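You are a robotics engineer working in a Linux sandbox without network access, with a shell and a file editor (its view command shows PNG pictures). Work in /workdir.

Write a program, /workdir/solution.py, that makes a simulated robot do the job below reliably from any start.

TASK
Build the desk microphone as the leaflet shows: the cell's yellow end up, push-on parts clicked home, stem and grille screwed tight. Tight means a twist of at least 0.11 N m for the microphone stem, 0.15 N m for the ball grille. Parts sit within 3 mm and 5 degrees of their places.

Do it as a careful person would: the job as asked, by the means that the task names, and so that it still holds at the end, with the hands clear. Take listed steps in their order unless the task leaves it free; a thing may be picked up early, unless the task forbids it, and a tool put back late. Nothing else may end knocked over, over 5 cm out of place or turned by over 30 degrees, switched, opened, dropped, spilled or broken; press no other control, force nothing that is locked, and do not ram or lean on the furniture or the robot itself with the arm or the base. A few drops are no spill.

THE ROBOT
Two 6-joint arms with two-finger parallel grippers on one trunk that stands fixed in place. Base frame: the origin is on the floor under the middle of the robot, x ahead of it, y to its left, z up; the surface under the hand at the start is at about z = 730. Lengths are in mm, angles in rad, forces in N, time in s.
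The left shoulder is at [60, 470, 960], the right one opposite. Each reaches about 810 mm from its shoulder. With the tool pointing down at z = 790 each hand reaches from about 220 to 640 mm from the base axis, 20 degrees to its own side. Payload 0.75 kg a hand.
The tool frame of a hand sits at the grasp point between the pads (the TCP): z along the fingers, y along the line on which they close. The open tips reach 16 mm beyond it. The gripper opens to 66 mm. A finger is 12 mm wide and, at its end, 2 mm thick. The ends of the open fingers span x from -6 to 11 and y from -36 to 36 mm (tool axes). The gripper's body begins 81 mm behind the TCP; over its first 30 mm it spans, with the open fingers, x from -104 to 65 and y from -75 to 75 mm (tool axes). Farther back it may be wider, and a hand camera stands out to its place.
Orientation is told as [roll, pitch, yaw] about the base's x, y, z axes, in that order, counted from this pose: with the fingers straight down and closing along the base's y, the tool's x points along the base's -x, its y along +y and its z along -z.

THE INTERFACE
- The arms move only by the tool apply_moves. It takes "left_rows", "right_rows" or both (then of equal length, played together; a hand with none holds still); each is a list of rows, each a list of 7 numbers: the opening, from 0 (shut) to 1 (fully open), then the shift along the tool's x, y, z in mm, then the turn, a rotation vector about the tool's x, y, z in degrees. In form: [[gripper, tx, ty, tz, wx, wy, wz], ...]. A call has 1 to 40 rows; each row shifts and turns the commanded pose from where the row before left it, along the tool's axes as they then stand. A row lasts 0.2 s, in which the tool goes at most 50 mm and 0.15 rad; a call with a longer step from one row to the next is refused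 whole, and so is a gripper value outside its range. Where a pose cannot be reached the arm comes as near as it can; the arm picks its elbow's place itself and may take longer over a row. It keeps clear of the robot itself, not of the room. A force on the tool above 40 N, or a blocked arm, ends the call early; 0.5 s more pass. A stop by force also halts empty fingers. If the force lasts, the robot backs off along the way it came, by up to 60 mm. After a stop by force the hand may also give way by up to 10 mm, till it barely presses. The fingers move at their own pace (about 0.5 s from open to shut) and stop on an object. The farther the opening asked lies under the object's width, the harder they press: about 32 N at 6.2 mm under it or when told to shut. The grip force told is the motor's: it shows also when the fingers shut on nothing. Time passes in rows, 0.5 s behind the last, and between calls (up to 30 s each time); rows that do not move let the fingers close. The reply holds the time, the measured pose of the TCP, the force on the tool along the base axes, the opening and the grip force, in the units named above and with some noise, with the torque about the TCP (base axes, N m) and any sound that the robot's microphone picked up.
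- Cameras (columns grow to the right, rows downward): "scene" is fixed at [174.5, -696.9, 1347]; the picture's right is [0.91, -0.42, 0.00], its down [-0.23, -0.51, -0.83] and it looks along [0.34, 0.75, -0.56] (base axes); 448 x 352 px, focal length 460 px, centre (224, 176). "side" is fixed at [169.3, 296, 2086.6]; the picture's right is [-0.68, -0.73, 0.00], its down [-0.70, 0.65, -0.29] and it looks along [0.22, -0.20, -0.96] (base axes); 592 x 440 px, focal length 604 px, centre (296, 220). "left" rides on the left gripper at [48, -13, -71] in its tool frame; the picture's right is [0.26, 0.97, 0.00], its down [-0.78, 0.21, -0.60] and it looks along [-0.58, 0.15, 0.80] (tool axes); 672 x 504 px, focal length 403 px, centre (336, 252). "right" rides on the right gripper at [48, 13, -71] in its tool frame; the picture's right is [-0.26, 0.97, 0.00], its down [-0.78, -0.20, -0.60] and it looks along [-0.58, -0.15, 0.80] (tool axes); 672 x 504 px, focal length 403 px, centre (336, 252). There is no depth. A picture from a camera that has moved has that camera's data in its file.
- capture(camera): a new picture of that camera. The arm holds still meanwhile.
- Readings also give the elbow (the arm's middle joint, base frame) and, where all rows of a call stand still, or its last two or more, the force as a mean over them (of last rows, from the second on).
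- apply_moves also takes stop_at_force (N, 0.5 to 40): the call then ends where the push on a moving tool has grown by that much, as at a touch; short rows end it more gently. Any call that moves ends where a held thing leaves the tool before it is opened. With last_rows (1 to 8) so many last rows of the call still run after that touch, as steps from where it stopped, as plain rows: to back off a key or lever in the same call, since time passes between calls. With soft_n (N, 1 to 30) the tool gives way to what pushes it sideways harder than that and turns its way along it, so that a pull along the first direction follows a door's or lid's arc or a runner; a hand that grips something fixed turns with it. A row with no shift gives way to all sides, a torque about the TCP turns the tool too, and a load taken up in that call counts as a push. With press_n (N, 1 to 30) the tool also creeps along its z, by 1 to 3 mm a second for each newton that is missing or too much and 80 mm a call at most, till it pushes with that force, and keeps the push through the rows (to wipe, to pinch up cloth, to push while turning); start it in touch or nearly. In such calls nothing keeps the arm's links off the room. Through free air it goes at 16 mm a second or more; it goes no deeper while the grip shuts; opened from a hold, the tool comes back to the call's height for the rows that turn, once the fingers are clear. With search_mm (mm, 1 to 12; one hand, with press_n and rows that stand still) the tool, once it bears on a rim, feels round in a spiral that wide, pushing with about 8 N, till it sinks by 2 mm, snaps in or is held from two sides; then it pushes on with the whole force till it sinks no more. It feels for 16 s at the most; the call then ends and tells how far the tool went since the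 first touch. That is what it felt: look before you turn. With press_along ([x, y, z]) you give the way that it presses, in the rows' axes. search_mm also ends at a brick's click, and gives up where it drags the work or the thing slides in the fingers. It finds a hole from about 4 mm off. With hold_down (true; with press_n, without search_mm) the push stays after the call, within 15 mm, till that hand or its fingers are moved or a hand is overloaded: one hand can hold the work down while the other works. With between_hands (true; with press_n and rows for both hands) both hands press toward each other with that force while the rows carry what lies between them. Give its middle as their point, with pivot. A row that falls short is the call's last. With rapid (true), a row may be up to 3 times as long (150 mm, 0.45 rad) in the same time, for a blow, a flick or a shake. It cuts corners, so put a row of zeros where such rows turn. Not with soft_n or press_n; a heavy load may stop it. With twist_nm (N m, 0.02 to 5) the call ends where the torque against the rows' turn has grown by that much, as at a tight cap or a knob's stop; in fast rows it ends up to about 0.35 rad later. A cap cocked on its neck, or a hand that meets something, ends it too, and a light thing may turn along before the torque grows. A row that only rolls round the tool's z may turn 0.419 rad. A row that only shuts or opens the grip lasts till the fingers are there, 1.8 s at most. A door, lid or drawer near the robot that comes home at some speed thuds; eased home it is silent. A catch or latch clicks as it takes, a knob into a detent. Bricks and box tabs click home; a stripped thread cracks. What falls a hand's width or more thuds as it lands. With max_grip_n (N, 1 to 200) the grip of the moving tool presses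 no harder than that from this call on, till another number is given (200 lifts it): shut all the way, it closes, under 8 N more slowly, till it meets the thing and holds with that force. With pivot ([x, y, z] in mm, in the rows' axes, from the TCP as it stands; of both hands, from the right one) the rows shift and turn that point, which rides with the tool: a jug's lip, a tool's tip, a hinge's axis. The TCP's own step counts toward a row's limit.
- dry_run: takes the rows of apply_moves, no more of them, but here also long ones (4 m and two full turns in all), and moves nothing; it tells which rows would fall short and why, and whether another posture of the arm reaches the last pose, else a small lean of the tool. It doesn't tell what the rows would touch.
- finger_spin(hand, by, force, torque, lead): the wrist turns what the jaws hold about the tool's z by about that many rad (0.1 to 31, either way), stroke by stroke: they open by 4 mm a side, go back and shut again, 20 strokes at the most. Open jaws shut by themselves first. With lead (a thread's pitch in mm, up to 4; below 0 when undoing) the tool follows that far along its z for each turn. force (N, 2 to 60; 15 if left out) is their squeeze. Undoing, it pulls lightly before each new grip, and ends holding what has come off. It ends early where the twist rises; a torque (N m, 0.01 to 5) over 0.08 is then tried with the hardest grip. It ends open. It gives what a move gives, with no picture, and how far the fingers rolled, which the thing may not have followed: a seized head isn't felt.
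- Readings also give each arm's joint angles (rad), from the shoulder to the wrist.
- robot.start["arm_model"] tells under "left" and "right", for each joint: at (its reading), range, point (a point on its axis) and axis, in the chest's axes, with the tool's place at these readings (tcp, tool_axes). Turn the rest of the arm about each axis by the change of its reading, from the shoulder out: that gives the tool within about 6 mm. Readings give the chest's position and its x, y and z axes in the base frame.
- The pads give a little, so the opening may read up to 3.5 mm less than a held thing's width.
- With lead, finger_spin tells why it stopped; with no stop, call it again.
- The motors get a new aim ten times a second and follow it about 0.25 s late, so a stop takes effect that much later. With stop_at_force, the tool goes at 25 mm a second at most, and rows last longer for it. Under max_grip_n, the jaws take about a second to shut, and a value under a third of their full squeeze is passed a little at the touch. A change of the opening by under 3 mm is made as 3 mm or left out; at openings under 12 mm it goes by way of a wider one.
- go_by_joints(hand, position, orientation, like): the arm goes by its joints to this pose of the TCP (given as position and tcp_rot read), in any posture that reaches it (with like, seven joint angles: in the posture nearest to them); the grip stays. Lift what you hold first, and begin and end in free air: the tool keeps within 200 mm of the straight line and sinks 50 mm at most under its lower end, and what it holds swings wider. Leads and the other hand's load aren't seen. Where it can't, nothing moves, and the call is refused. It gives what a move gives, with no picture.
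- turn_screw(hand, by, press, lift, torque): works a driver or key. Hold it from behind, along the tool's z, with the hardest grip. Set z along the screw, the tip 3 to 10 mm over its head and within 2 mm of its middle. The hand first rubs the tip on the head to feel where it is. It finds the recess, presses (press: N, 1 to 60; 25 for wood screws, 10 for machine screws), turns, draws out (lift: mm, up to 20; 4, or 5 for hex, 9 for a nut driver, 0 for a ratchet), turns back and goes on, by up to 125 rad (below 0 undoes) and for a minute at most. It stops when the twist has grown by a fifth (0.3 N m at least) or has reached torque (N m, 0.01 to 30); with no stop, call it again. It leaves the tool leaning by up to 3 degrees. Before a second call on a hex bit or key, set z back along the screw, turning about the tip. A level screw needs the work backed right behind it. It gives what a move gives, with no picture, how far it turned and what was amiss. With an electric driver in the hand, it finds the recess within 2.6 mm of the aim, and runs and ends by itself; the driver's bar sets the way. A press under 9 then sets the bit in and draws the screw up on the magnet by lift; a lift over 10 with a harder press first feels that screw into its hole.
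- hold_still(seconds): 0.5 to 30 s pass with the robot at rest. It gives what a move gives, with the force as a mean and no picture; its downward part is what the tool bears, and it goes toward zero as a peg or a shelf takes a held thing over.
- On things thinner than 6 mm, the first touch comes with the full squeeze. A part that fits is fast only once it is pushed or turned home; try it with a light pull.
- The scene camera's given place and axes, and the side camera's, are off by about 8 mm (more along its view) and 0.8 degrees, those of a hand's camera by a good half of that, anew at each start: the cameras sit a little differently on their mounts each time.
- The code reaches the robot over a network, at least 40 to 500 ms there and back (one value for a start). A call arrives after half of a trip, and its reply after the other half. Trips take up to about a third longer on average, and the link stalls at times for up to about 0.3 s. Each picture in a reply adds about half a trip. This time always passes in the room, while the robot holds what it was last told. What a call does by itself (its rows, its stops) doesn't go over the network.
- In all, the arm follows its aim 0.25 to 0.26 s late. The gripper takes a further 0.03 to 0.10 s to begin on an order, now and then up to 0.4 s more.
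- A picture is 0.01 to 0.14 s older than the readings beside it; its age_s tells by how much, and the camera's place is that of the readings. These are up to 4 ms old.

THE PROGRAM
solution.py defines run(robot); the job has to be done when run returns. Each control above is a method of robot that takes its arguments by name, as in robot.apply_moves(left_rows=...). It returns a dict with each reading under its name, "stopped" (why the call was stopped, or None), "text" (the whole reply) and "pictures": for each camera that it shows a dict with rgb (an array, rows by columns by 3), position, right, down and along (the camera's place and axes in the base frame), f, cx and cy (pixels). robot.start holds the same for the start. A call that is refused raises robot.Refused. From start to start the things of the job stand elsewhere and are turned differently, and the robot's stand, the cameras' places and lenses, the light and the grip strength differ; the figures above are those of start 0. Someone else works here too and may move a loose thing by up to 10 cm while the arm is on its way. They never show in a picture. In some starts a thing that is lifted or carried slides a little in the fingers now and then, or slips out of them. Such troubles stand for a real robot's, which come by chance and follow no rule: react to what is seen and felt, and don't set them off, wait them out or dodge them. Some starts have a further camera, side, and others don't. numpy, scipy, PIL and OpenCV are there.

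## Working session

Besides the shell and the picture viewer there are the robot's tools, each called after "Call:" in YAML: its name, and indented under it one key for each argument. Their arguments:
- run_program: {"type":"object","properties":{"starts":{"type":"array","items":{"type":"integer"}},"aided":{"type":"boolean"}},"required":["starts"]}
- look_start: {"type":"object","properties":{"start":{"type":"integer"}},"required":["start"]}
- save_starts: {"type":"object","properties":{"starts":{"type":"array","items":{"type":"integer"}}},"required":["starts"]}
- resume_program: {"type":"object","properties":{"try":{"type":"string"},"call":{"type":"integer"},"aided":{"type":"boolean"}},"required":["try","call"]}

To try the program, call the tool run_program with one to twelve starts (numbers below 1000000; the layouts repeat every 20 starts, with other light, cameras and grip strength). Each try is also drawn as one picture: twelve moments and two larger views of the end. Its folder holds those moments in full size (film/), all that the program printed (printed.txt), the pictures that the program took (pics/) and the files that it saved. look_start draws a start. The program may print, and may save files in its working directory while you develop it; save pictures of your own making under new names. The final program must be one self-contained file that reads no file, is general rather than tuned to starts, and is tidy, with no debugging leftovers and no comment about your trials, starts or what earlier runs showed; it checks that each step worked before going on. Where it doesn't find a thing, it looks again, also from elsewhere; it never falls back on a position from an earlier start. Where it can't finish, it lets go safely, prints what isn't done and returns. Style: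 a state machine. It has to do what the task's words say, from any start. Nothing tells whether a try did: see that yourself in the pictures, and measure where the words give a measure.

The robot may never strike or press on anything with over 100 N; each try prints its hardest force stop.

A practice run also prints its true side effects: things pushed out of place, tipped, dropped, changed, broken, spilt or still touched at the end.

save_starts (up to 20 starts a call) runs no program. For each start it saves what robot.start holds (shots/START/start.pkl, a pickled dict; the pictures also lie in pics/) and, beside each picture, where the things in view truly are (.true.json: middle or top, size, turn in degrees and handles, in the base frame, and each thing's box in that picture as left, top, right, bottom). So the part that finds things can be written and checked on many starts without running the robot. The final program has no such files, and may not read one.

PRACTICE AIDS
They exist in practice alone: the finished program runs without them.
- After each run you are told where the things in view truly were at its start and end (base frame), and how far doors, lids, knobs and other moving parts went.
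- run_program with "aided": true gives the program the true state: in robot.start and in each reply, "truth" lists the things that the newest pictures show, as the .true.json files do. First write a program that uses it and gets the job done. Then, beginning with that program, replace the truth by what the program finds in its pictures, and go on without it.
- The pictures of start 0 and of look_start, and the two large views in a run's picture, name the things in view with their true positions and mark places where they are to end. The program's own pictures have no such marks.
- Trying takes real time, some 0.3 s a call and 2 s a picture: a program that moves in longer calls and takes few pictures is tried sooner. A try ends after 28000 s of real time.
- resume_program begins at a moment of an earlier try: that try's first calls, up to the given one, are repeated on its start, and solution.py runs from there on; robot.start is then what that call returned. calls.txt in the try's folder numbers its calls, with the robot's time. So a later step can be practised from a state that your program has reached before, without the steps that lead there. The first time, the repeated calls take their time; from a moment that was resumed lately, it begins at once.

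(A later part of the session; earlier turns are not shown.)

```bash
cd /workdir; grep -E "search grille|plan grille" runs/039_start18/dbg.txt | cut -c1-170; awk '$1>=772 && $1<=830' runs/039_start23/dbg.txt | grep -E "grille" | cut -c1-170; for s in 17 18 20 23 28 41; do echo $s;  awk '/== screw grille/{f=1} f' runs/039_start$s/dbg.txt | grep -E "== str|barrel \[|END (grille|stem)" | tail -n +2| cut -c1-170; done
```

```text
  60   search grille [ 376.2 -176.3  766.2] ax [0. 0. 1.] e0.26 c0.96 n251 m0.22 true [ 373. -174.  768.] tilt 0 yaw -101.0 (4.4s)
 647   plan grille right cost 0.2 lean 15 open 66 q [ 0.87  0.55  1.81 -0.36  0.78  1.65] 
 652   search grille [ 315.1 -246.7  768.5] ax [0. 0. 1.] e0.27 c0.81 n228 m0.20 true [ 311. -247.  768.] tilt 0 yaw -104.0 
 652   plan grille right cost 0.3 lean 15 open 66 q [ 0.87  0.4   2.1  -0.34  0.78  2.17] 
 657   search grille [ 317.7 -253.   766. ] ax [-0.396  0.755  0.523] e0.27 c0.93 n218 m0.23 true [ 311. -247.  768.] tilt 0 yaw -104.0 
 657   plan grille right cost 0.3 lean 0 open 66 q [ 0.71  0.36  2.16  0.02  0.63 -0.09] 
 662   search grille [ 314.4 -248.9  768.4] ax [0. 0. 1.] e0.35 c0.81 n234 m0.25 true [ 311. -247.  768.] tilt 0 yaw -104.0 
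 662   plan grille right cost 0.3 lean 15 open 66 q [ 0.87  0.39  2.1  -0.34  0.77  2.17] 
 667   search grille [ 316.3 -252.4  766. ] ax [-0.167  0.779  0.604] e0.31 c0.89 n219 m0.24 true [ 311. -247.  768.] tilt 0 yaw -104.0 
 667   plan grille right cost 0.2 lean 20 open 66 q [ 0.73  0.54  1.86 -0.    1.09 -0.06] 
 672   search grille [ 316.2 -246.7  763.2] ax [0. 0. 1.] e0.23 c0.88 n214 m0.18 true [ 311. -247.  768.] tilt 0 yaw -104.0 
 672   plan grille right cost 0.3 lean 15 open 66 q [ 0.87  0.41  2.09 -0.34  0.77  2.18] 
 677   search grille [ 315.9 -251.1  764.4] ax [0. 0. 1.] e0.28 c0.87 n252 m0.22 true [ 311. -247.  768.] tilt 0 yaw -104.0 
 709   plan grille right cost 0.2 lean 15 open 66 q [ 0.81  0.58  1.74 -0.33  0.73  1.31] 
 714   search grille [ 405.7 -174.5  770. ] ax [-0. -0.  1.] e0.28 c0.89 n267 m0.22 true [ 402. -174.  768.] tilt 0 yaw 2.0 
 772 == fetch grille t=981
 772   plan grille right cost 0.4 lean 25 open 66 q [ 0.52  0.72  1.51 -0.53  0.74  1.48] 
 777   search grille [ 558.3 -277.8  763.6] ax [-0.751  0.47   0.463] e0.22 c0.93 n189 m0.18 true [ 556. -270.  768.] tilt 0 yaw 96.0 
 777 == choose grille t=989
 777 == fetch grille t=989
 777   plan grille right cost 0.8 lean 19 open 66 q [ 0.48  0.76  1.43 -0.37  0.8  -1.8 ] 
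 782   search grille [ 549.9 -272.2  767. ] ax [0. 0. 1.] e0.25 c0.98 n206 m0.22 true [ 556. -270.  768.] tilt 0 yaw 96.0 
 782 == choose grille t=999
 782 == fetch grille t=999
 782   plan grille right cost 0.5 lean 25 open 66 q [ 0.52  0.73  1.5  -0.53  0.74  1.47] 
 787   search grille [ 550.8 -273.7  765.2] ax [0. 0. 1.] e0.22 c0.82 n273 m0.16 true [ 556. -270.  768.] tilt 0 yaw 96.0 
 798   shut r grille at [ 551.6 -272.7  768.9] F[-4.2 -2.8  2.3] w47.0 grip 27.7 
 799   align(hand) x1 grille [ 0.4 -0.7 11.6] ax [-0.426 -0.004 -0.905] moved [-1.8 -0.7 -0.3] e0.24 c0.81 n200 m0.17 true [-1.5  4.9 11.1] 
 799   align(hand) x1 grille [ 3.5 -0.1  8.8] ax [-0.467 -0.012 -0.884] moved [ 1.3 -0.1 -3.2] e0.36 c0.70 n196 m0.22 true [-1.5  4.9 11.1] 
 800 == recover grille t=1025
 804 == survey grille t=1029
 829 == identify grille t=1068
 829   search grille [ 553.  -267.2  766.2] ax [0. 0. 1.] e0.35 c0.81 n149 m0.23 true [ 560. -265.  768.] tilt 0 yaw 87.0 (3.1s)
 829 == choose grille t=1068
 829 == fetch grille t=1068
 829   plan grille right cost 0.5 lean 25 open 66 q [ 0.53  0.74  1.48 -0.53  0.75  1.47] 
17
1066   align x5 barrel [315.   36.2 868.1] ax [-0.003  0.048  0.999] moved [-0.2  2.2  0.2] e0.36 c0.90 n390 m0.30 true [313.  36. 869.] tilt 3 yaw 55.0 
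1077   align x5 barrel [315.   36.2 868.4] ax [-0.005  0.054  0.999] moved [-0.2  2.3  0.5] e0.35 c0.77 n946 m0.27 true [313.  36. 869.] tilt 3 yaw 55.0 
1077 == straighten grille t=1375
1103   align x5 barrel [314.9  34.7 868.4] ax [-0.007  0.005  1.   ] moved [-0.3  0.5  0.6] e0.40 c0.88 n396 m0.33 true [313.  34. 869.] tilt 1 yaw 55.0 
1114   align x5 barrel [315.2  34.6 868.2] ax [0.001 0.009 1.   ] moved [0.  0.4 0.3] e0.37 c0.77 n961 m0.28 true [313.  34. 869.] tilt 1 yaw 55.0 
1117 END stem true [313.  33. 800.] tilt 0 yaw -13.0
1117 END grille true [313.  35. 923.] tilt 1 yaw -53.0
18
 849   align x5 barrel [282.7  37.1 868.5] ax [-0.005  0.01   1.   ] moved [-0.   0.5  0.2] e0.38 c0.90 n371 m0.32 true [280.  38. 868.] tilt 1 yaw 108.0 
 860   align x5 barrel [282.5  37.  868.5] ax [-0.005  0.007  1.   ] moved [-0.2  0.3  0.1] e0.43 c0.85 n980 m0.35 true [280.  38. 868.] tilt 1 yaw 108.0 
 863 END stem true [280.  37. 800.] tilt 0 yaw -3.0
 863 END grille true [280.  39. 922.] tilt 1 yaw 83.0
20
 808   align x5 barrel [348.   62.8 867.2] ax [ 0.006 -0.01   1.   ] moved [ 0.4 -0.2  0. ] e0.38 c0.86 n379 m0.30 true [353.  66. 868.] tilt 1 yaw 86.0 
 819   align x5 barrel [348.   62.9 867.4] ax [ 0.006 -0.002  1.   ] moved [ 0.3 -0.1  0.3] e0.40 c0.79 n978 m0.30 true [353.  66. 868.] tilt 1 yaw 86.0 
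 822 END stem true [353.  66. 800.] tilt 0 yaw 19.0
 822 END grille true [354.  65. 922.] tilt 1 yaw -137.0
23
 987   align x5 barrel [336.3  58.7 867.6] ax [0.019 0.009 1.   ] moved [0.8 0.6 0.3] e0.40 c0.84 n386 m0.31 true [343.  59. 868.] tilt 2 yaw 119.0 
 998   align x5 barrel [336.5  58.5 867.5] ax [0.022 0.007 1.   ] moved [1.  0.3 0.1] e0.39 c0.76 n947 m0.29 true [343.  59. 868.] tilt 2 yaw 119.0 
 998 == straighten grille t=1297
1025   align x5 barrel [335.2  57.6 867.3] ax [-0.013 -0.01   1.   ] moved [-0.4 -0.3 -0. ] e0.39 c0.83 n386 m0.30 true [342.  59. 868.] tilt 1 yaw 120.0 
1036   align x5 barrel [335.3  57.7 867.5] ax [-0.011 -0.003  1.   ] moved [-0.3 -0.2  0.2] e0.41 c0.75 n963 m0.30 true [342.  59. 868.] tilt 1 yaw 120.0 
1039 END stem true [342.  59. 800.] tilt 0 yaw -1.0
1039 END grille true [341.  58. 922.] tilt 1 yaw 174.0
28
 851   align x5 barrel [307.1  74.8 869.8] ax [-0.018 -0.002  1.   ] moved [-0.7 -0.3  0.6] e0.39 c0.89 n377 m0.32 true [304.  74. 868.] tilt 1 yaw -86.0 
 862   align x5 barrel [307.2  75.1 869.4] ax [-0.019 -0.002  1.   ] moved [-0.7 -0.   0.2] e0.43 c0.83 n955 m0.35 true [304.  74. 868.] tilt 1 yaw -86.0 
 862 == straighten grille t=1271
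 891   align x5 barrel [307.2  74.4 868.4] ax [-0.017  0.005  1.   ] moved [-0.8 -0.2 -0.1] e0.33 c0.87 n310 m0.27 true [305.  75. 868.] tilt 1 yaw -86.0 
 902   align x5 barrel [307.5  74.7 868.6] ax [-0.013 -0.001  1.   ] moved [-0.4  0.   0.1] e0.43 c0.83 n959 m0.35 true [305.  75. 868.] tilt 1 yaw -86.0 
 905 END stem true [305.  74. 800.] tilt 0 yaw 5.0
 905 END grille true [304.  75. 922.] tilt 1 yaw -153.0
41
 889   align x5 barrel [332.9  66.7 868.5] ax [0.004 0.006 1.   ] moved [0.1 0.6 0.5] e0.36 c0.84 n396 m0.28 true [335.  66. 868.] tilt 0 yaw -93.0 
 900   align x5 barrel [333.3  66.6 868.1] ax [0.01  0.012 1.   ] moved [0.5 0.5 0.1] e0.40 c0.78 n928 m0.30 true [335.  66. 868.] tilt 0 yaw -93.0 
 903 END stem true [335.  66. 800.] tilt 0 yaw 39.0
 903 END grille true [335.  67. 922.] tilt 0 yaw -145.0
```

```bash
cd /workdir; wc -l src/*.py; cat src/a_base.py src/b_arm.py src/c_view.py
```

```text
  168 src/a_base.py
  228 src/b_arm.py
  115 src/c_view.py
   83 src/d_calib.py
  111 src/e_shapes.py
  116 src/f_things.py
  181 src/g_search.py
  121 src/h_space.py
  228 src/i_plan.py
  188 src/j_hands.py
  366 src/k_job.py
 1905 total
"""Builds the desk microphone with two soft-jointed arms and their hand cameras.

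The program is a state machine (class Job).  It calibrates both arms on the
leaflet, finds the parts, draws the base to where a hand can stand upright
over it, and fits the parts in the leaflet's order.  Every state checks its
result by sight, sound or touch before the next one begins.

Lengths are in mm, angles in rad unless named degrees, forces in N.
"""
import contextlib
import copy
import functools
import itertools
from collections import Counter, namedtuple

import cv2
import numpy as np
from scipy.optimize import least_squares
from scipy.spatial import ConvexHull, cKDTree
from scipy.spatial.transform import Rotation


# ---------------------------------------------------------------- geometry

EX, EY, UP = np.eye(3)
DOWNWARD = np.diag([-1.0, 1.0, -1.0])       # tool axes with the fingers down
BOARD_Z, TABLE_Z = 740.0, 730.0

Pose = namedtuple("Pose", "p R")


class Trouble(Exception):
    """A step did not work; the state machine decides what follows."""


class Stopped(Trouble):
    """The robot ended a move early."""


def vec(*values):
    return np.array(values, float)


def norm(v):
    return np.linalg.norm(v, axis=-1)


def unit(v):
    return v / np.maximum(norm(v), 1e-9)[..., None]


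def turn(rotvec):
    return cv2.Rodrigues(np.array(rotvec, float))[0]


def rotvec(R):
    return Rotation.from_matrix(R).as_rotvec()


def rot_y(a):
    c, s = np.cos(a), np.sin(a)
    return np.array([[c, 0, s], [0, 1, 0], [-s, 0, c]])


def rot_z(a):
    c, s = np.cos(a), np.sin(a)
    return np.array([[c, -s, 0], [s, c, 0], [0, 0, 1]])


def tool_axes(roll=0.0, pitch=0.0, yaw=0.0):
    """Tool axes for roll, pitch and yaw in degrees from 'fingers down'."""
    roll, pitch, yaw = np.radians([roll, pitch, yaw])
    return rot_z(yaw) @ rot_y(pitch) @ turn(EX * roll) @ DOWNWARD


def bearing(v):
    return np.arctan2(v[1], v[0])


def wrap(a):
    return (a + np.pi) % (2 * np.pi) - np.pi


def at_height(p, z):
    return vec(p[0], p[1], z)


def swing(a, b):
    """The least turn that takes direction a to direction b."""
    axis = np.cross(a, b)
    return turn(unit(axis) * np.arctan2(norm(axis), a @ b))


def placed(frame, pose):
    """A pose that is given in a frame's axes, in the axes of the frame's parent."""
    return Pose(frame.p + frame.R @ pose.p, frame.R @ pose.R)


def relative(frame, pose):
    return Pose((pose.p - frame.p) @ frame.R, frame.R.T @ pose.R)


# -------------------------------------------------------------- kinematics

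UPPER_ARM, FOREARM, WRIST_TO_TCP = vec(59.55, 0, 300), 300.0, 199.7
JOINT_LOW = vec(-3.05, -1.81, 0.2, -3.05, -1.83, -3.0)
JOINT_HIGH = vec(3.05, 1.22, 3.1, 3.05, 2.19, 3.0)
JOINT_STIFFNESS = vec(43, 265, 227, 10.4, 37, 10.4)            # N m / rad
FINGER_END, FULL_OPENING = 15.75, 66.0
CAMERA_TURN = {"left": (-0.5441, -0.4188, 1.2639), "right": (-0.4487, -0.5827, 1.7593)}


def within_limits(q, margin):
    return q is not None and bool(((q > JOINT_LOW + margin) & (q < JOINT_HIGH - margin)).all())


class Chain:
    """One arm's kinematics, with the errors of its joints and mounts.

    errors: mount turn (3), mount shift (3), offsets of joints 2 to 6 (5),
    camera shift (3) and camera turn (3).  All zero gives the arm as it is read.
    """

    def __init__(self, side, errors=np.zeros(17)):
        self.side, self.errors = side, errors
        self.sign = 1 if side == "right" else -1
        self.mount = turn(errors[0:3])
        self.shoulder = vec(60, -470 * self.sign, 960) + errors[3:6]
        self.offsets = np.r_[0, errors[6:11]]
        self.camera = Pose(vec(48, 12.7 * self.sign, -70.6) + errors[11:14],
                           turn(errors[14:17]) @ turn(CAMERA_TURN[side]))

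    def links(self, q):
        """The TCP's pose, and a point on and the direction of each joint axis."""
        q, s = q + self.offsets, self.sign
        upper = self.mount @ rot_z(s * q[0]) @ rot_y(q[1])
        fore = upper @ rot_y(q[2])
        hand = fore @ rot_z(s * q[3]) @ rot_y(q[4])
        elbow = self.shoulder + upper @ UPPER_ARM
        wrist = elbow + fore[:, 2] * FOREARM
        points = np.array([self.shoulder, self.shoulder, elbow, wrist, wrist, wrist])
        axes = np.array([s * self.mount[:, 2], upper[:, 1], upper[:, 1],
                         s * fore[:, 2], hand[:, 1], s * hand[:, 2]])
        return Pose(wrist + hand[:, 2] * WRIST_TO_TCP, hand @ rot_z(s * q[5])), points, axes

    def tool(self, q):
        return self.links(q)[0]

    def eye(self, q):
        return placed(self.tool(q), self.camera)

    def jacobian(self, q, tip):
        """How a point fixed in the tool shifts (3 rows) and turns (3 rows) with the joints."""
        (p, R), points, axes = self.links(q)
        return np.vstack([np.cross(axes, p + R @ tip - points).T, axes.T])

    def joints(self, p, R):
        """Joint angles for a TCP pose; None if it is out of reach."""
        w = self.mount.T @ (p - R[:, 2] * WRIST_TO_TCP - self.shoulder)
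        upper, crook = norm(UPPER_ARM), np.arctan2(UPPER_ARM[0], UPPER_ARM[2])
        cosine = (w @ w - upper ** 2 - FOREARM ** 2) / (2 * upper * FOREARM)
        if abs(cosine) > 1:
            return None
        bend = np.arccos(cosine)
        lift = np.arctan2(norm(w[:2]), w[2]) - np.arctan2(FOREARM * np.sin(bend), upper + FOREARM * cosine)
        M = (self.mount @ rot_z(bearing(w)) @ rot_y(lift + bend)).T @ R
        return vec(self.sign * bearing(w), lift - crook, bend + crook, self.sign * bearing(M[:, 2]),
                   np.arccos(np.clip(M[2, 2], -1, 1)), self.sign * np.arctan2(M[2, 1], -M[2, 0])) - self.offsets


# ------------------------------------------------------------------ motion

HARDEST_READING = 35.0          # N; a push ends here, short of the robot's own stop


class Link:
    """The robot and its newest readings; `clicks` counts the fits heard to snap in and not to pop out."""

    def __init__(self, robot):
        self.robot, self.readings, self.clicks = robot, robot.start, 0

    def call(self, control, **arguments):
        try:
            reply = getattr(self.robot, control)(**arguments)
        except self.robot.Refused as refusal:
            raise Trouble(f"{control} was refused: {refusal}")
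        if "left_position" in reply:
            self.readings = reply
        heard = str(reply.get("heard") or "")
        self.clicks += heard.count("snap") - heard.count("pop")
        return reply


class Arm:
    """One arm, steered in joint space against the sag and friction of its joints.

    `tip` is the point, fixed in the tool, that the moves place; `aim` holds the
    joint angles last commanded and `goal` the pose that they were meant to give.
    `held` is the thing in the fingers, with its pose in the tool's axes.
    """

    def __init__(self, link, side):
        self.link, self.side, self.held = link, side, None
        self.read = self.chain = Chain(side)
        self.tip, self.trim, self.gain = np.zeros(3), np.zeros(6), np.ones(3)
        self.opening = min(self.width, FULL_OPENING)
        self.aim, self.goal, self.aim_known = self.q, self.pose, False

    def reading(self, name):
        return np.array(self.link.readings[f"{self.side}_{name}"], float)

    @property
    def width(self):
        return float(self.reading("width"))

    @property
    def q(self):
        """The joint readings, sharpened by the finer reading of the TCP's pose."""
        q = np.delete(self.reading("joint angles"), 2)
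        p, R = self.read.tool(q)
        axes = tool_axes(*np.degrees(self.reading("tcp_rot")))
        weight = 1 / np.repeat([50, 0.6], 3)
        A = np.vstack([self.read.jacobian(q, np.zeros(3)) * weight[:, None], np.eye(6)])
        b = np.r_[np.r_[self.reading("position") - p, rotvec(axes @ R.T)] * weight, np.zeros(6)]
        return q + np.linalg.lstsq(A, b, rcond=None)[0]

    @property
    def pose(self):
        """Where the tip truly is, and the tool's true axes."""
        return self.tip_pose(self.q)

    def holds(self):
        return self.held is not None and self.width > 6

    def tip_pose(self, q):
        p, R = self.chain.tool(q)
        return Pose(p + R @ self.tip, R)

    def use_tip(self, tip):
        self.goal, self.tip = Pose(self.goal.p + self.goal.R @ (tip - self.tip), self.goal.R), tip

    def joints(self, p, R):
        q = self.chain.joints(p - R @ self.tip, R)
        if not within_limits(q, 0.03):
            raise Trouble(f"the {self.side} arm cannot reach that far")
        return q

    def compensate(self, q, motion):
        """The command that brings the joints to q when they arrive with this motion."""
        tool, (shoulder, _, elbow, wrist, *_), axes = self.read.links(q)
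        hand = wrist + tool.R[:, 2] * 75
        masses = ((0.8, shoulder + 0.65 * (elbow - shoulder)), (1.1, (elbow + wrist) / 2), (1.1, hand))
        loads = [9.81e-3 * axes[1] @ np.cross(UP, sum(m * (c - pivot) for m, c in borne))
                 for pivot, borne in ((shoulder, masses), (elbow, masses[1:]))]
        sag = vec(0, 2.1 * loads[0], 2.3 * loads[1], 0, 0, 0)
        friction = vec(5, 4 + loads[0], 6.5, 2.5, 2, 4.3)
        return q + 1e-3 * (friction * np.clip(motion / 0.003, -1, 1) - sag) + self.trim

    def play(self, steps, **options):
        """Plays shifts and turns (in degrees) along the tool's axes."""
        rows = np.c_[np.full(len(steps), self.opening / FULL_OPENING), steps].tolist()
        for i in range(0, len(rows), 40):
            reply = self.link.call("apply_moves", **{self.side + "_rows": rows[i:i + 40]}, **options)
            if reply["stopped"]:
                self.aim, self.goal, self.trim, self.aim_known = self.q, self.pose, np.zeros(6), False
                raise Stopped(f"the {self.side} arm was stopped: {reply['stopped']}")

    def send(self, stops, pace=35.0, rest=0):
        """Commands straight lines in joint space, at most `pace` mm a row, then `rest` still rows."""
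        path = [self.aim]
        for a, b in zip([self.aim, *stops], stops):
            poses = [self.read.tool(q) for q in np.linspace(a, b, 9)]
            rows = 8 * max(max(norm(u.p - v.p) / pace, norm(rotvec(u.R.T @ v.R)) / 0.12)
                           for u, v in zip(poses, poses[1:]))
            path += list(np.linspace(a, b, int(rows) + 2)[1:])
        poses = [self.read.tool(q) for q in path]
        steps = [relative(a, b) for a, b in zip(poses, poses[1:])]
        self.play([[*p, *np.degrees(rotvec(R))] for p, R in steps] + [[0] * 6] * rest)
        self.aim = path[-1]

    def synchronise(self):
        """Makes the robot's commanded pose equal to `aim` again, as it is not after a stop."""
        q = self.compensate(self.q, 0)
        p, R = self.read.tool(q)
        try:
            reply = self.link.call("go_by_joints", hand=self.side, position=p.tolist(),
                                   orientation=Rotation.from_matrix(R @ DOWNWARD).as_euler("xyz").tolist(),
                                   like=np.insert(q, 2, 0).tolist())
        except Trouble:
            return
        self.aim, self.aim_known = q, not reply["stopped"]

    def sweep(self, stops):
        """Goes through free air by these joint vectors, and comes to rest at the last."""
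        self.trim = np.zeros(6)
        if not self.aim_known:
            self.synchronise()
        motions = np.diff([self.q, *stops], axis=0) / 5
        self.goal = self.tip_pose(stops[-1])
        self.send([self.compensate(q, motion) for q, motion in zip(stops, motions)], rest=2)
        if np.abs(self.q - stops[-1]).max() > 0.1:
            self.aim_known = False
            raise Trouble(f"the {self.side} arm did not get where it was sent")

    def glide(self, p, pace=15.0):
        """Moves the tip on a straight line, keeping the tool's axes."""
        start, R = self.goal
        path = [self.joints(point, R) for point in np.linspace(start, p, int(norm(p - start) / pace) + 2)]
        self.goal = Pose(p, R)
        self.send([self.compensate(b, b - a) for a, b in zip(path, path[1:])])

    def steer(self, p, gain):
        """Bends the wrist, whose joints stick least, so that the tip comes over p."""
        J = self.chain.jacobian(self.q, self.tip)[:2, 3:5]
        change = gain * np.linalg.solve(J.T @ J + 40 ** 2 * np.eye(2), J.T @ (p - self.pose.p)[:2])
        self.trim[3:5] = np.clip(self.trim[3:5] + change, -0.1, 0.1)

    def advance(self, p):
        """Moves the tip to p, and trims the joints that trail for the next move."""
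        self.glide(p)
        self.trim += 0.6 * np.clip(self.joints(*self.goal) - self.q, -0.02, 0.02)

    def lower(self, p, tolerance=0.7):
        """Brings the tip straight down onto p; returns how far above p it has come to rest."""
        owed, height = 0.0, self.pose.p[2] - p[2]
        for count in range(24):
            step = np.clip(0.45 * height, min(2.5, height), max(7, height - 25)) if height > 0.5 else 0
            if height - step > 12:
                self.advance(at_height(p, self.goal.p[2] - step))
            else:
                self.glide(at_height(p, self.goal.p[2] - step))
            miss = self.pose.p - p
            owed, height = max(0, owed + step - height + miss[2]), miss[2]
            if owed > 10 or height < 0.5 and (norm(miss[:2]) < tolerance or count > 16):
                break
            if height < 12:
                self.steer(p, 0.7)
        return height

    def bear(self, p, force):
        """Commands the tip to p, on its way down, with a downward push on top of that."""
        self.goal = Pose(p, self.goal.R)
        q = self.joints(*self.goal)
        deflection = 1e-3 * force * self.chain.jacobian(self.q, self.tip)[2] / JOINT_STIFFNESS
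        self.send([self.compensate(q, q - self.joints(p + 3 * UP, self.goal.R)) - deflection])

    def wiggle(self):
        """Rolls the wrist to and fro about the tip, so that a part that bears on a rim slides off it."""
        J = self.chain.jacobian(self.q, self.tip)[:2]
        stroke = 0.25 * np.r_[0, 0, 0, np.linalg.solve(J[:, 3:5], -J[:, 5]), 1]
        self.send([self.aim + stroke * share for share in (1, -1, 1, -1, 0)])

    def push(self, p, most, axis=UP, wiggles=0):
        """Goes down an axis to p, or till a click, with up to `most` N; returns how far above p it ends."""
        force, lead, clicks = 0.0, np.clip(self.goal.p[2] - self.pose.p[2], -4, 4), self.link.clicks
        for _ in range(80):
            z = self.pose.p[2]
            if z < p[2] + 0.3 or self.link.clicks > clicks or self.reading("ft_force")[2] > HARDEST_READING:
                break
            track = p + axis * (z - p[2])
            self.bear(at_height(track, z + lead - 2), force)
            self.steer(track, 0.4)
            if z - self.pose.p[2] > 1.2:
                force = max(0, force - 4)
            elif force < most:
                force += 2
            elif wiggles and z > p[2] + 2.5:
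                self.wiggle()
                wiggles -= z - self.pose.p[2] < 1.5
            else:
                break
        return self.pose.p[2] - p[2]

    def relax(self):
        """Commands the posture that the arm has, so that it presses on nothing."""
        self.goal, self.trim = self.pose, np.zeros(6)
        self.send([self.compensate(self.q, 0)], pace=10)

    def roll(self, angle, pace=0.2):
        """Turns the tool clockwise about its z."""
        rows = int(abs(angle) / pace) + 1
        self.play([[0, 0, 0, 0, 0, np.degrees(angle / rows)]] * rows)
        step = Pose(np.zeros(3), rot_z(angle))
        self.aim, self.goal = self.read.joints(*placed(self.read.tool(self.aim), step)), placed(self.goal, step)

    def set_opening(self, opening, squeeze=200):
        self.opening = float(np.clip(opening, 0, FULL_OPENING))
        self.play([[0] * 6], max_grip_n=squeeze)

    def look(self):
        picture = self.link.call("capture", camera=self.side)["pictures"][self.side]
        R = np.array([picture[k] for k in ("right", "down", "along")]).T @ self.read.camera.R.T
        q = self.read.joints(picture["position"] - R @ self.read.camera.p, R)
        if q is None or np.abs(q - self.q).max() > 0.02:
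            q = self.q
        return View(picture, self.chain, q, self.width, self.gain)


# ---------------------------------------------------------------- pictures

MAT_COLOUR, FAINT_EDGE = vec(98, 121, 141), 0.25
MATERIALS = {           # ranges of redness, blueness and brightness (see View.tones)
    "mat": ((-0.22, -0.16), (0.11, 0.17), (4.2, 5.4)),
    "wood": ((0.13, 0.22), (-0.35, -0.19), (4.5, 5.6)),
    "green": ((-1.4, -0.45), (-0.8, -0.25), (3.0, 5.6)),
    "blue": ((-0.5, -0.15), (0.25, 0.55), (3.0, 5.3)),
    "orange": ((0.28, 0.9), (-1.2, -0.25), (3.3, 5.5)),
    "yellow": ((0.0, 0.3), (-1.7, -0.47), (3.8, 5.6)),
    "brass": ((0.0, 0.4), (-1.4, -0.45), (3.4, 4.8)),
    "dark": ((-0.17, 0.12), (-0.25, 0.15), (2.0, 4.05)),
    "knurl": ((-0.15, 0.15), (-0.2, 0.15), (2.0, 4.25)),
    "slate": ((-0.05, 0.05), (-0.02, 0.09), (4.0, 4.75)),
    "white": ((-0.05, 0.06), (-0.05, 0.05), (4.8, 6.0)),
    "steel": ((-0.09, 0.1), (-0.14, 0.07), (4.2, 6.0)),
    "mesh": ((-0.04, 0.07), (-0.04, 0.07), (3.9, 5.4)),
}
TONE_RANGES, TONE_SLACK = np.float32(list(MATERIALS.values())), np.float32([0.035, 0.04, 0.15])
MAT, WOOD, *PART_MATERIALS = range(len(MATERIALS))


def finger_corners(width, depth):
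    """Corners of the +y finger's cross-section this far behind its end (tool axes)."""
    return np.array([[x, width / 2 + y, FINGER_END - depth]
                     for x in (8.06 + 0.206 * depth, -1.75 - 0.349 * depth)
                     for y in (0.096 * depth, 2.07 + 0.429 * depth)])


def sample(image, uv, border=cv2.BORDER_REPLICATE):
    """The image's values at pixel positions of any array shape."""
    flat = np.clip(uv, -1e4, 1e4).astype(np.float32).reshape(-1, 2)
    padded = np.vstack([flat, np.zeros((-len(flat) % 1024 or 1024, 2), np.float32)]).reshape(-1, 1024, 2)
    values = cv2.remap(image, padded, None, cv2.INTER_LINEAR, borderMode=border)
    return values.reshape(-1, *image.shape[2:])[:len(flat)].reshape(*uv.shape[:-1], *image.shape[2:])


class View:
    """A hand camera's picture and the arm posture that it was taken in."""

    def __init__(self, picture, chain, q, width, gain):
        self.rgb = np.ascontiguousarray(picture["rgb"], np.uint8)
        self.focal, self.centre = picture["f"], vec(picture["cx"], picture["cy"]) - 0.5
        self.q, self.width, self.gain, self.fields = q, width, gain, {}
        self.place(chain)

    def place(self, chain):
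        """Sets the camera's pose by these kinematics and masks the hand's own fingers."""
        self.side, self.eye, self.tool = chain.side, chain.eye(self.q), chain.tool(self.q)
        self.unhidden = np.full(self.rgb.shape[:2], 255, np.uint8)
        root = vec(29, self.width / 2 + 30, -46)
        corners = np.vstack([finger_corners(self.width, 0), finger_corners(self.width, 68), root])
        for mirror in (1, -1):
            self.cover(self.tool.p + corners * (1, mirror, 1) @ self.tool.R.T)

    def cover(self, points):
        """Masks the hull of these points."""
        outline = cv2.convexHull(self.project(points).round().astype(np.int32))
        self.unhidden = cv2.polylines(cv2.fillConvexPoly(self.unhidden.copy(), outline, 0), [outline], True, 0, 7)

    def from_tool(self):
        """This view with the tool's axes in place of the base's."""
        view = copy.copy(self)
        view.eye, view.tool = relative(self.tool, self.eye), Pose(np.zeros(3), np.eye(3))
        return view

    def project(self, points):
        local = (points - self.eye.p) @ self.eye.R
        return local[..., :2] / np.maximum(local[..., 2:], 1.0) * self.focal + self.centre

    def rays(self, uv):
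        local = (uv - self.centre) / self.focal
        return unit(np.concatenate([local, np.ones_like(local[..., :1])], -1)) @ self.eye.R.T

    def on_level(self, uv, z):
        """Where the rays through these pixels meet a level plane."""
        rays = self.rays(uv)
        return self.eye.p + rays * (z - self.eye.p[2]) / np.minimum(rays[..., 2:], -0.05)

    def shows(self, uv):
        return sample(self.unhidden, uv, cv2.BORDER_CONSTANT) == 255

    def edge_field(self, blur):
        """Each pixel's edge direction (as a doubled angle), scaled to 1 on the ridge of an edge."""
        if blur not in self.fields:
            smooth = cv2.GaussianBlur(np.sqrt(self.rgb + np.float32(20)), (0, 0), blur)
            gx, gy = (cv2.Sobel(smooth, -1, d, 1 - d, ksize=1) * blur for d in (1, 0))
            xx, yy, xy = (gx * gx).sum(-1), (gy * gy).sum(-1), (gx * gy).sum(-1)
            ridge = cv2.dilate(xx + yy, np.ones((int(4 * blur) | 1,) * 2)) + FAINT_EDGE ** 2
            self.fields[blur] = np.dstack([(xx - yy) / ridge, 2 * xy / ridge])
        return self.fields[blur]

    def tones(self):
        """Each pixel's redness, blueness and brightness, on log scales."""
        r, g, b = np.log(cv2.GaussianBlur(self.rgb * self.gain, (0, 0), 0.8) + 12).transpose(2, 0, 1)
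        return np.dstack([r - g, b - g, (r + g + b) / 3]).astype(np.float32)

    def likeness(self, uv, materials):
        """How well the picture's colours at these pixels suit these materials (0 to 1)."""
        tones, ranges = sample(self.tones, uv), TONE_RANGES[materials]
        beyond = (tones - np.clip(tones, ranges[..., 0], ranges[..., 1])) / TONE_SLACK
        return np.exp(-0.5 * np.einsum("...c,...c->...", beyond, beyond))


def white_balance(views):
    """The gain that gives the mat in one camera's pictures its known colour."""
    pixels = np.vstack([view.rgb[::6, ::6][view.unhidden[::6, ::6] > 0] for view in views]).astype(float)
    r, g, b = pixels.T
    bluish = (b > 1.2 * r) & (b < 1.9 * r) & (g > 50)
    if bluish.sum() < 1000:
        raise Trouble("the mat was not seen")
    return MAT_COLOUR / np.median(pixels[bluish], 0)
```

```bash
cd /workdir; cat src/d_calib.py src/e_shapes.py src/f_things.py
```

```text
# ------------------------------------------------------------- calibration
# The leaflet is flat and rich in detail.  Marks matched between pictures of it,
# from varied postures of both arms, give the errors of joints and mounts.

LEAFLET_LEAN, LEAFLET_SIZE, LEAFLET_FOOT_Z = np.radians(30), (420.0, 297.0), 746.0
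LEAFLET_AXES = rot_y(LEAFLET_LEAN) @ np.array([-EY, UP, -EX]).T      # across, up the sheet, facing
ERROR_SPREAD = np.repeat([0.006, 0.04, 6, 0.07, 4, 0.008], [2, 1, 3, 5, 3, 3])


def sheet_points(foot_x, coordinates):
    return vec(foot_x, 0, LEAFLET_FOOT_Z) + coordinates @ LEAFLET_AXES[:, :2].T


def flatten(view, foot_x):
    """The view as seen square on to the leaflet's plane: grey image, mask and source pixels."""
    grid = np.stack(np.meshgrid(np.arange(-400, 400, 0.8), np.arange(-50, 360, 0.8)), -1)
    uv = view.project(sheet_points(foot_x, grid))
    grey = sample(cv2.cvtColor(view.rgb, cv2.COLOR_RGB2GRAY), uv)
    mask = cv2.erode(view.shows(uv).astype(np.uint8), np.ones((13, 13)))
    white = np.percentile(grey[mask > 0], 90) if mask.any() else 255
    return np.clip(grey * (230.0 / max(white, 20)), 0, 255).astype(np.uint8), mask, uv.astype(np.float32)


def match_marks(views, foot_x, tolerance):
    """Rows [view a, view b, pixel in a, pixel in b] of marks that lie on one plane."""
    sift, matcher, marks, rows = cv2.SIFT_create(700), cv2.BFMatcher(), [], []
    for view in views:
        grey, mask, uv = flatten(view, foot_x)
        keys, descriptors = sift.detectAndCompute(grey, mask)
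        places = np.array([k.pt for k in keys]).reshape(-1, 2) - 0.25
        marks.append((places, descriptors, sample(uv, places)))
    for a, b in itertools.combinations(range(len(views)), 2):
        if min(len(marks[a][0]), len(marks[b][0])) < 20:
            continue
        pairs = np.array([(m.queryIdx, m.trainIdx) for m, n in matcher.knnMatch(marks[a][1], marks[b][1], k=2)
                          if m.distance < 0.75 * n.distance]).reshape(-1, 2)
        if len(pairs) < 15:
            continue
        _, agree = cv2.findHomography(marks[a][0][pairs[:, 0]], marks[b][0][pairs[:, 1]], cv2.RANSAC, tolerance)
        if agree is not None and agree.sum() >= 15:
            pairs = pairs[agree.ravel() > 0]
            pairs = pairs[::len(pairs) // 60 + 1]
            rows += [[a, b, *marks[a][2][i], *marks[b][2][j]] for i, j in pairs]
    return np.array(rows).reshape(-1, 6)


def calibrate(views):
    """Returns both arms' chains and the middle of the leaflet's foot."""
    def chains(x):
        return {"left": Chain("left", x[:17] * ERROR_SPREAD), "right": Chain("right", x[17:34] * ERROR_SPREAD)}

    def trace(x):
        """Each mark's place on the leaflet by its first view, and its error in the second."""
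        arms = chains(x)
        places, axes = map(np.array, zip(*[arms[view.side].eye(view.q) for view in views]))
        rays = np.einsum("nij,nj->ni", axes[first], directions)
        height = (places[first] - sheet_points(x[34], np.zeros(2))) @ LEAFLET_AXES[:, 2]
        points = places[first] - rays * (height / (rays @ LEAFLET_AXES[:, 2]))[:, None]
        local = np.einsum("nij,ni->nj", axes[second], points - places[second])
        return points, local[:, :2] / local[:, 2:] * focal - (marks[:, 4:] - centre)

    def misfit(x):
        return trace(x)[1]

    x, focal, centre = np.r_[np.zeros(34), 570], views[0].focal, views[0].centre
    for tolerance, scales in ((2.0, (50, 5, 1)), (1.5, (0.5,))):
        marks = match_marks(views, x[34], tolerance)
        if len(marks) < 300:
            raise Trouble("the leaflet was not seen well enough to calibrate the arms")
        first, second = marks[:, :2].T.astype(int)
        directions = np.c_[(marks[:, 2:4] - centre) / focal, np.ones(len(marks))]
        for scale in scales:
            for _ in range(3):
                weight = 0.5 / np.sqrt(1 + (norm(misfit(x)) / scale) ** 2)[:, None] / scale
                x = least_squares(lambda x: np.r_[(misfit(x) * weight).ravel(), x[:34]], x,
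                                  method="lm", max_nfev=3 * len(x)).x
        for view in views:
            view.place(chains(x)[view.side])
    if np.median(norm(misfit(x))) > 1.0:
        raise Trouble("the calibration does not fit the pictures")
    return chains(x), vec(x[34], np.percentile(trace(x)[0][norm(misfit(x)) < 1, 1], [0.5, 99.5]).mean())


# ------------------------------------------------------------------ shapes

class Shape:
    """A solid of revolution about z.

    The outline runs from the bottom's middle outward, up and in again.  Each
    (radius, height, material) names the material of the strip that ends there.
    """
    GRAIN, MARGIN = 0.25, 2.0

    def __init__(self, *outline):
        self.outline = np.array([point[:2] for point in outline], float)
        self.materials = np.array([list(MATERIALS).index(point[2]) for point in outline[1:]])
        self.normals = unit(np.diff(self.outline, axis=0)[:, ::-1] * (1, -1))
        self.radius, self.height = self.outline.max(0)
        self.section = np.zeros(self.cell(self.outline.max(0) + self.MARGIN)[::-1], np.uint8)
        cv2.fillPoly(self.section, [self.cell(self.outline)], 1)
        self.section = cv2.erode(self.section, np.ones((5, 5)))

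    def cell(self, rz):
        return np.round((rz + (0, self.MARGIN)) / self.GRAIN).astype(np.int32)

    def width(self, height):
        return 2 * self.GRAIN * (np.flatnonzero(self.section[self.cell(vec(0, height))[1]]).max() + 2)

    def hides(self, points, eye):
        """Whether the solid lies between each point and the eye (all in the shape's axes)."""
        rays, middle = unit(eye - points), UP * self.height / 2
        along = np.sum((middle - points) * rays, -1)
        half = norm(vec(self.radius, self.height / 2)) ** 2 - norm(middle - points) ** 2 + along ** 2
        near = np.flatnonzero(half > 0)
        ends = np.maximum(along[near, None] + np.sqrt(half[near, None]) * (-1, 1), 0)
        steps = ends[:, :1] + np.diff(ends) * np.linspace(0, 1, 40) ** 2
        probes = points[near, None] + rays[near, None] * steps[..., None]
        cells = self.cell(np.stack([norm(probes[..., :2]), probes[..., 2]], -1))
        cells = np.clip(cells, 0, np.array(self.section.shape[::-1]) - 1)
        hidden = np.zeros(len(points), bool)
        hidden[near] = self.section[cells[..., 1], cells[..., 0]].any(1)
        return hidden

    @functools.cache
    def skin(self, count):
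        """Points spread evenly over the surface, with their normals and materials."""
        lengths = norm(np.diff(self.outline, axis=0))
        areas = np.pi * lengths * (self.outline[1:, 0] + self.outline[:-1, 0])
        where = np.interp((np.arange(count) + 0.5) / count, np.r_[0, np.cumsum(areas) / areas.sum()],
                          np.arange(len(self.outline)))
        strip, angle = where.astype(int), np.arange(count) * 2.39996
        rz = self.outline[strip] + np.diff(self.outline, axis=0)[strip] * (where - strip)[:, None]
        return revolve(rz, angle), revolve(self.normals[strip], angle), self.materials[strip]

    def edges(self, eye, spacing):
        """Points on, and directions of, the creases and outlines that face an eye."""
        def facing(strip, rz, angle):
            return np.sum(revolve(self.normals[strip], angle) * (eye - revolve(rz, angle)), -1) > 0

        points, directions = [], []
        for i, (a, b) in enumerate(zip(self.outline, self.outline[1:])):
            j = (i + 1) % len(self.normals)
            angle = np.arange(0, 2 * np.pi, spacing / max(b[0], 0.1)) if b[0] else np.zeros(0)
            sharp = self.normals[i] @ self.normals[j] < 0.75 or self.materials[i] != self.materials[j]
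            angle = angle[facing(i, b, angle) * 1 + facing(j, b, angle) == 1 if not sharp
                          else facing(i, b, angle) | facing(j, b, angle)]
            points.append(revolve(b, angle))
            directions.append(revolve(vec(1, 0), angle + np.pi / 2))
            out, up = self.normals[i]
            cosine = (a[0] - up * (eye[2] - a[1]) / out) / max(norm(eye[:2]), 1e-6) if out > 0 else 2
            if abs(cosine) < 1:
                count = int(norm(b - a) / spacing + 0.7)
                rz = a + (b - a) * (np.arange(count)[:, None] + 0.5) / max(count, 1)
                for angle in bearing(eye) + np.arccos(cosine) * vec(1, -1):
                    points.append(revolve(rz, np.full(count, angle)))
                    directions.append(revolve(unit(b - a), np.full(count, angle)))
        return np.vstack(points), np.vstack(directions)


def revolve(rz, angle):
    r, z = rz[..., 0], rz[..., 1]
    return np.stack([r * np.cos(angle), r * np.sin(angle), z + 0 * angle], -1)


def ball(radius, middle, degrees, material):
    return [(radius * np.cos(a), middle + radius * np.sin(a), material) for a in np.radians(degrees)]


SHAPES = {
    "cap": Shape((0, 0), (4.2, 0, "dark"), (11, 0, "green"), (11, 13.1, "green"), (9.4, 16, "green"),
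                 (0, 16, "green")),
    "knob": Shape((0, 0), (10.9, 0, "dark"), (10.3, 13.5, "knurl"), (9.3, 16.5, "knurl"), (8.5, 17, "knurl"),
                  (0, 17, "steel")),
    "stem": Shape((0, 0), (10.5, 0, "steel"), (10.5, 60, "steel"), (7.5, 60, "steel"), (7.5, 70.5, "steel"),
                  (6.2, 72, "steel"), (0, 72, "steel")),
    "barrel": Shape((0, 0), (7.7, 0, "dark"), (13.7, 0, "blue"), (15, 10, "blue"), (16, 60, "blue"),
                    (12.4, 60, "blue"), (12.4, 79, "steel"), (11, 80, "steel"), (9.4, 80, "steel"),
                    (9.4, 86.1, "steel"), (8.7, 87, "steel"), (7.4, 87, "steel"), (0, 87, "dark")),
    "cell": Shape((0, 0), (7, 0, "steel"), (7, 36, "dark"), (7, 48.5, "yellow"), (0, 48.5, "yellow")),
    "ring": Shape((13, 0), (17.4, 0, "orange"), (17.4, 10, "orange"), (13, 10, "orange"), (13, 0, "orange")),
    "capsule": Shape((0, 0), (11.95, 0, "brass"), (11.95, 23.9, "brass"), (10.5, 27, "brass"),
                     (9.7, 27, "brass"), (8.9, 28.9, "dark"), (0, 28.9, "slate")),
    "grille": Shape((0, 0), (16.5, 0, "steel"), (16.5, 13.3, "steel"), *ball(24, 30.8, range(-38, 0, 9), "mesh"),
                    (24.9, 29.8, "steel"), (24.9, 33, "steel"), (23.9, 33, "steel"),
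                    *ball(24, 30.8, range(18, 91, 9), "mesh")),
    "base": Shape((0, 0), (70, 0, "dark"), (70, 13, "dark"), (67, 19, "slate"), (59.5, 24, "slate"),
                  (0, 24, "slate")),
    "stud": Shape((0, 0), (4.8, 0, "steel"), (4.8, 10, "steel"), (3.9, 11, "steel"), (3.9, 12, "white"),
                  (0, 12, "white")),
    "talk post": Shape((0, 0), (4, 0, "steel"), (4, 7, "steel"), (3, 8, "white"), (0, 8, "white")),
    "gain post": Shape((0, 1), (3, 1, "steel"), (3, 10, "steel"), (2, 11, "white"), (0, 11, "white")),
}


# ------------------------------------------------------------------ things

POSTS = {"stud": vec(22, 0, 24), "talk post": vec(-24, -28, 24), "gain post": vec(-24, 28, 24)}


class Thing:
    """A part at a pose: the middle of its bottom, and its axes with z toward its top."""

    def __init__(self, name, pose):
        self.name, self.shape, self.pose = name, SHAPES[name], pose

    def point(self, height):
        return self.pose.p + self.pose.R[:, 2] * height

    @property
    def middle(self):
        return self.point(self.shape.height / 2)

    @property
    def pieces(self):
        p, R = self.pose
        posts = POSTS.items() if self.name == "base" else ()
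        return [self] + [Thing(name, Pose(p + R @ place, R)) for name, place in posts]

    def move(self, pivot, motion):
        """Shifts by motion[:3] and turns by motion[3:] about the pivot."""
        R = turn(motion[3:])
        self.pose = Pose(pivot + motion[:3] + R @ (self.pose.p - pivot), R @ self.pose.R)


def pieces_of(things):
    return [piece for thing in things for piece in thing.pieces]


def in_sight(points, view, things):
    """Which points the view shows, with these things and the fingers in the way."""
    seen = view.shows(view.project(points))
    for piece in pieces_of(things):
        p, R = piece.pose
        seen[seen] = ~piece.shape.hides((points[seen] - p) @ R, (view.eye.p - p) @ R)
    return seen


def edges_in_sight(things, view, others):
    """Points on the things' visible edges, and the edges' normals in the picture (doubled angle)."""
    points, directions = [], []
    for piece in pieces_of(things):
        p, R = piece.pose
        spacing = norm(view.eye.p - piece.middle) / view.focal * np.clip(piece.shape.radius / 3, 2, 8)
        local = piece.shape.edges((view.eye.p - p) @ R, spacing)
        points.append(p + local[0] @ R.T)
        directions.append(local[1] @ R.T)
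    points, directions = np.vstack(points), np.vstack(directions)
    seen = in_sight(points, view, [*things, *others])
    du, dv = unit(view.project(points[seen] + directions[seen]) - view.project(points[seen])).T
    return points[seen], np.c_[dv * dv - du * du, -2 * du * dv]


def skin_of(things, count):
    """About `count` points on each piece: places, normals, materials, and weights that favour small patches."""
    skins = []
    for piece in pieces_of(things):
        points, normals, materials = piece.shape.skin(count if piece in things else count // 5)
        p, R = piece.pose
        skins.append((p + points @ R.T, normals @ R.T, materials, np.bincount(materials)[materials] ** -0.5))
    return [np.concatenate(column) for column in zip(*skins)]


def skin_in_sight(things, view, others):
    points, normals, materials, weights = skin_of(things, 200)
    weights = weights * np.sum(normals * unit(view.eye.p - points), -1)
    seen = weights > 0
    seen[seen] = in_sight(points[seen], view, [*things, *others])
    return points[seen], materials[seen], weights[seen]


Match = namedtuple("Match", "edges colour count")       # shares of edges and colours met, edge points seen


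def align(things, views, freedom, others=(), blurs=(4, 2, 1)):
    """Moves the things as one till their edges and colours meet those in the pictures.

    freedom: rows of likely motions, each a shift and a turn about the first thing's middle.
    """
    def local(points):
        return (points - pivot - (best @ freedom)[:3]) @ turn((best @ freedom)[3:])

    random, pivot, starts = np.random.default_rng(0), things[0].middle, [thing.pose for thing in things]
    best, spread = np.zeros(len(freedom)), np.eye(len(freedom))
    for blur in blurs:
        sights = [(view, *edges_in_sight(things, view, others), *skin_in_sight(things, view, others)) for view in views]
        sights = [(view, local(rim), normals, local(skin), materials, weights)
                  for view, rim, normals, skin, materials, weights in sights if len(rim) and len(skin)]
        count, weight = sum(len(sight[1]) for sight in sights), sum(sight[5].sum() for sight in sights)
        if count < 15:
            return Match(0.0, 0.0, count)
        for _ in range(5):
            trials = np.vstack([best, random.multivariate_normal(best, spread, 50 * len(best))])
            motions = trials @ freedom
            turns = Rotation.from_rotvec(motions[:, 3:]).as_matrix().transpose(0, 2, 1)
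            shifts, edges, colour = (pivot + motions[:, :3])[:, None], 0, 0
            for view, rim, normals, skin, materials, weights in sights:
                field = sample(view.edge_field(blur), view.project(rim @ turns + shifts))
                edges = edges + np.einsum("tnc,nc->t", field, normals) / count
                colour = colour + view.likeness(view.project(skin @ turns + shifts), materials) @ weights / weight
            merit = min(0.5 * count, 100) * (edges + 0.7 * colour) - 0.5 * norm(trials) ** 2
            order = np.argsort(-merit)[:8 * len(best)]
            best, match = trials[order[0]], Match(edges[order[0]], colour[order[0]], count)
            spread = (trials[order] - best).T @ (trials[order] - best) / len(order)
        spread = spread * 4 + np.eye(len(best)) * 0.002
        for thing, start in zip(things, starts):
            thing.pose = start
            thing.move(pivot, best @ freedom)
    return match
```

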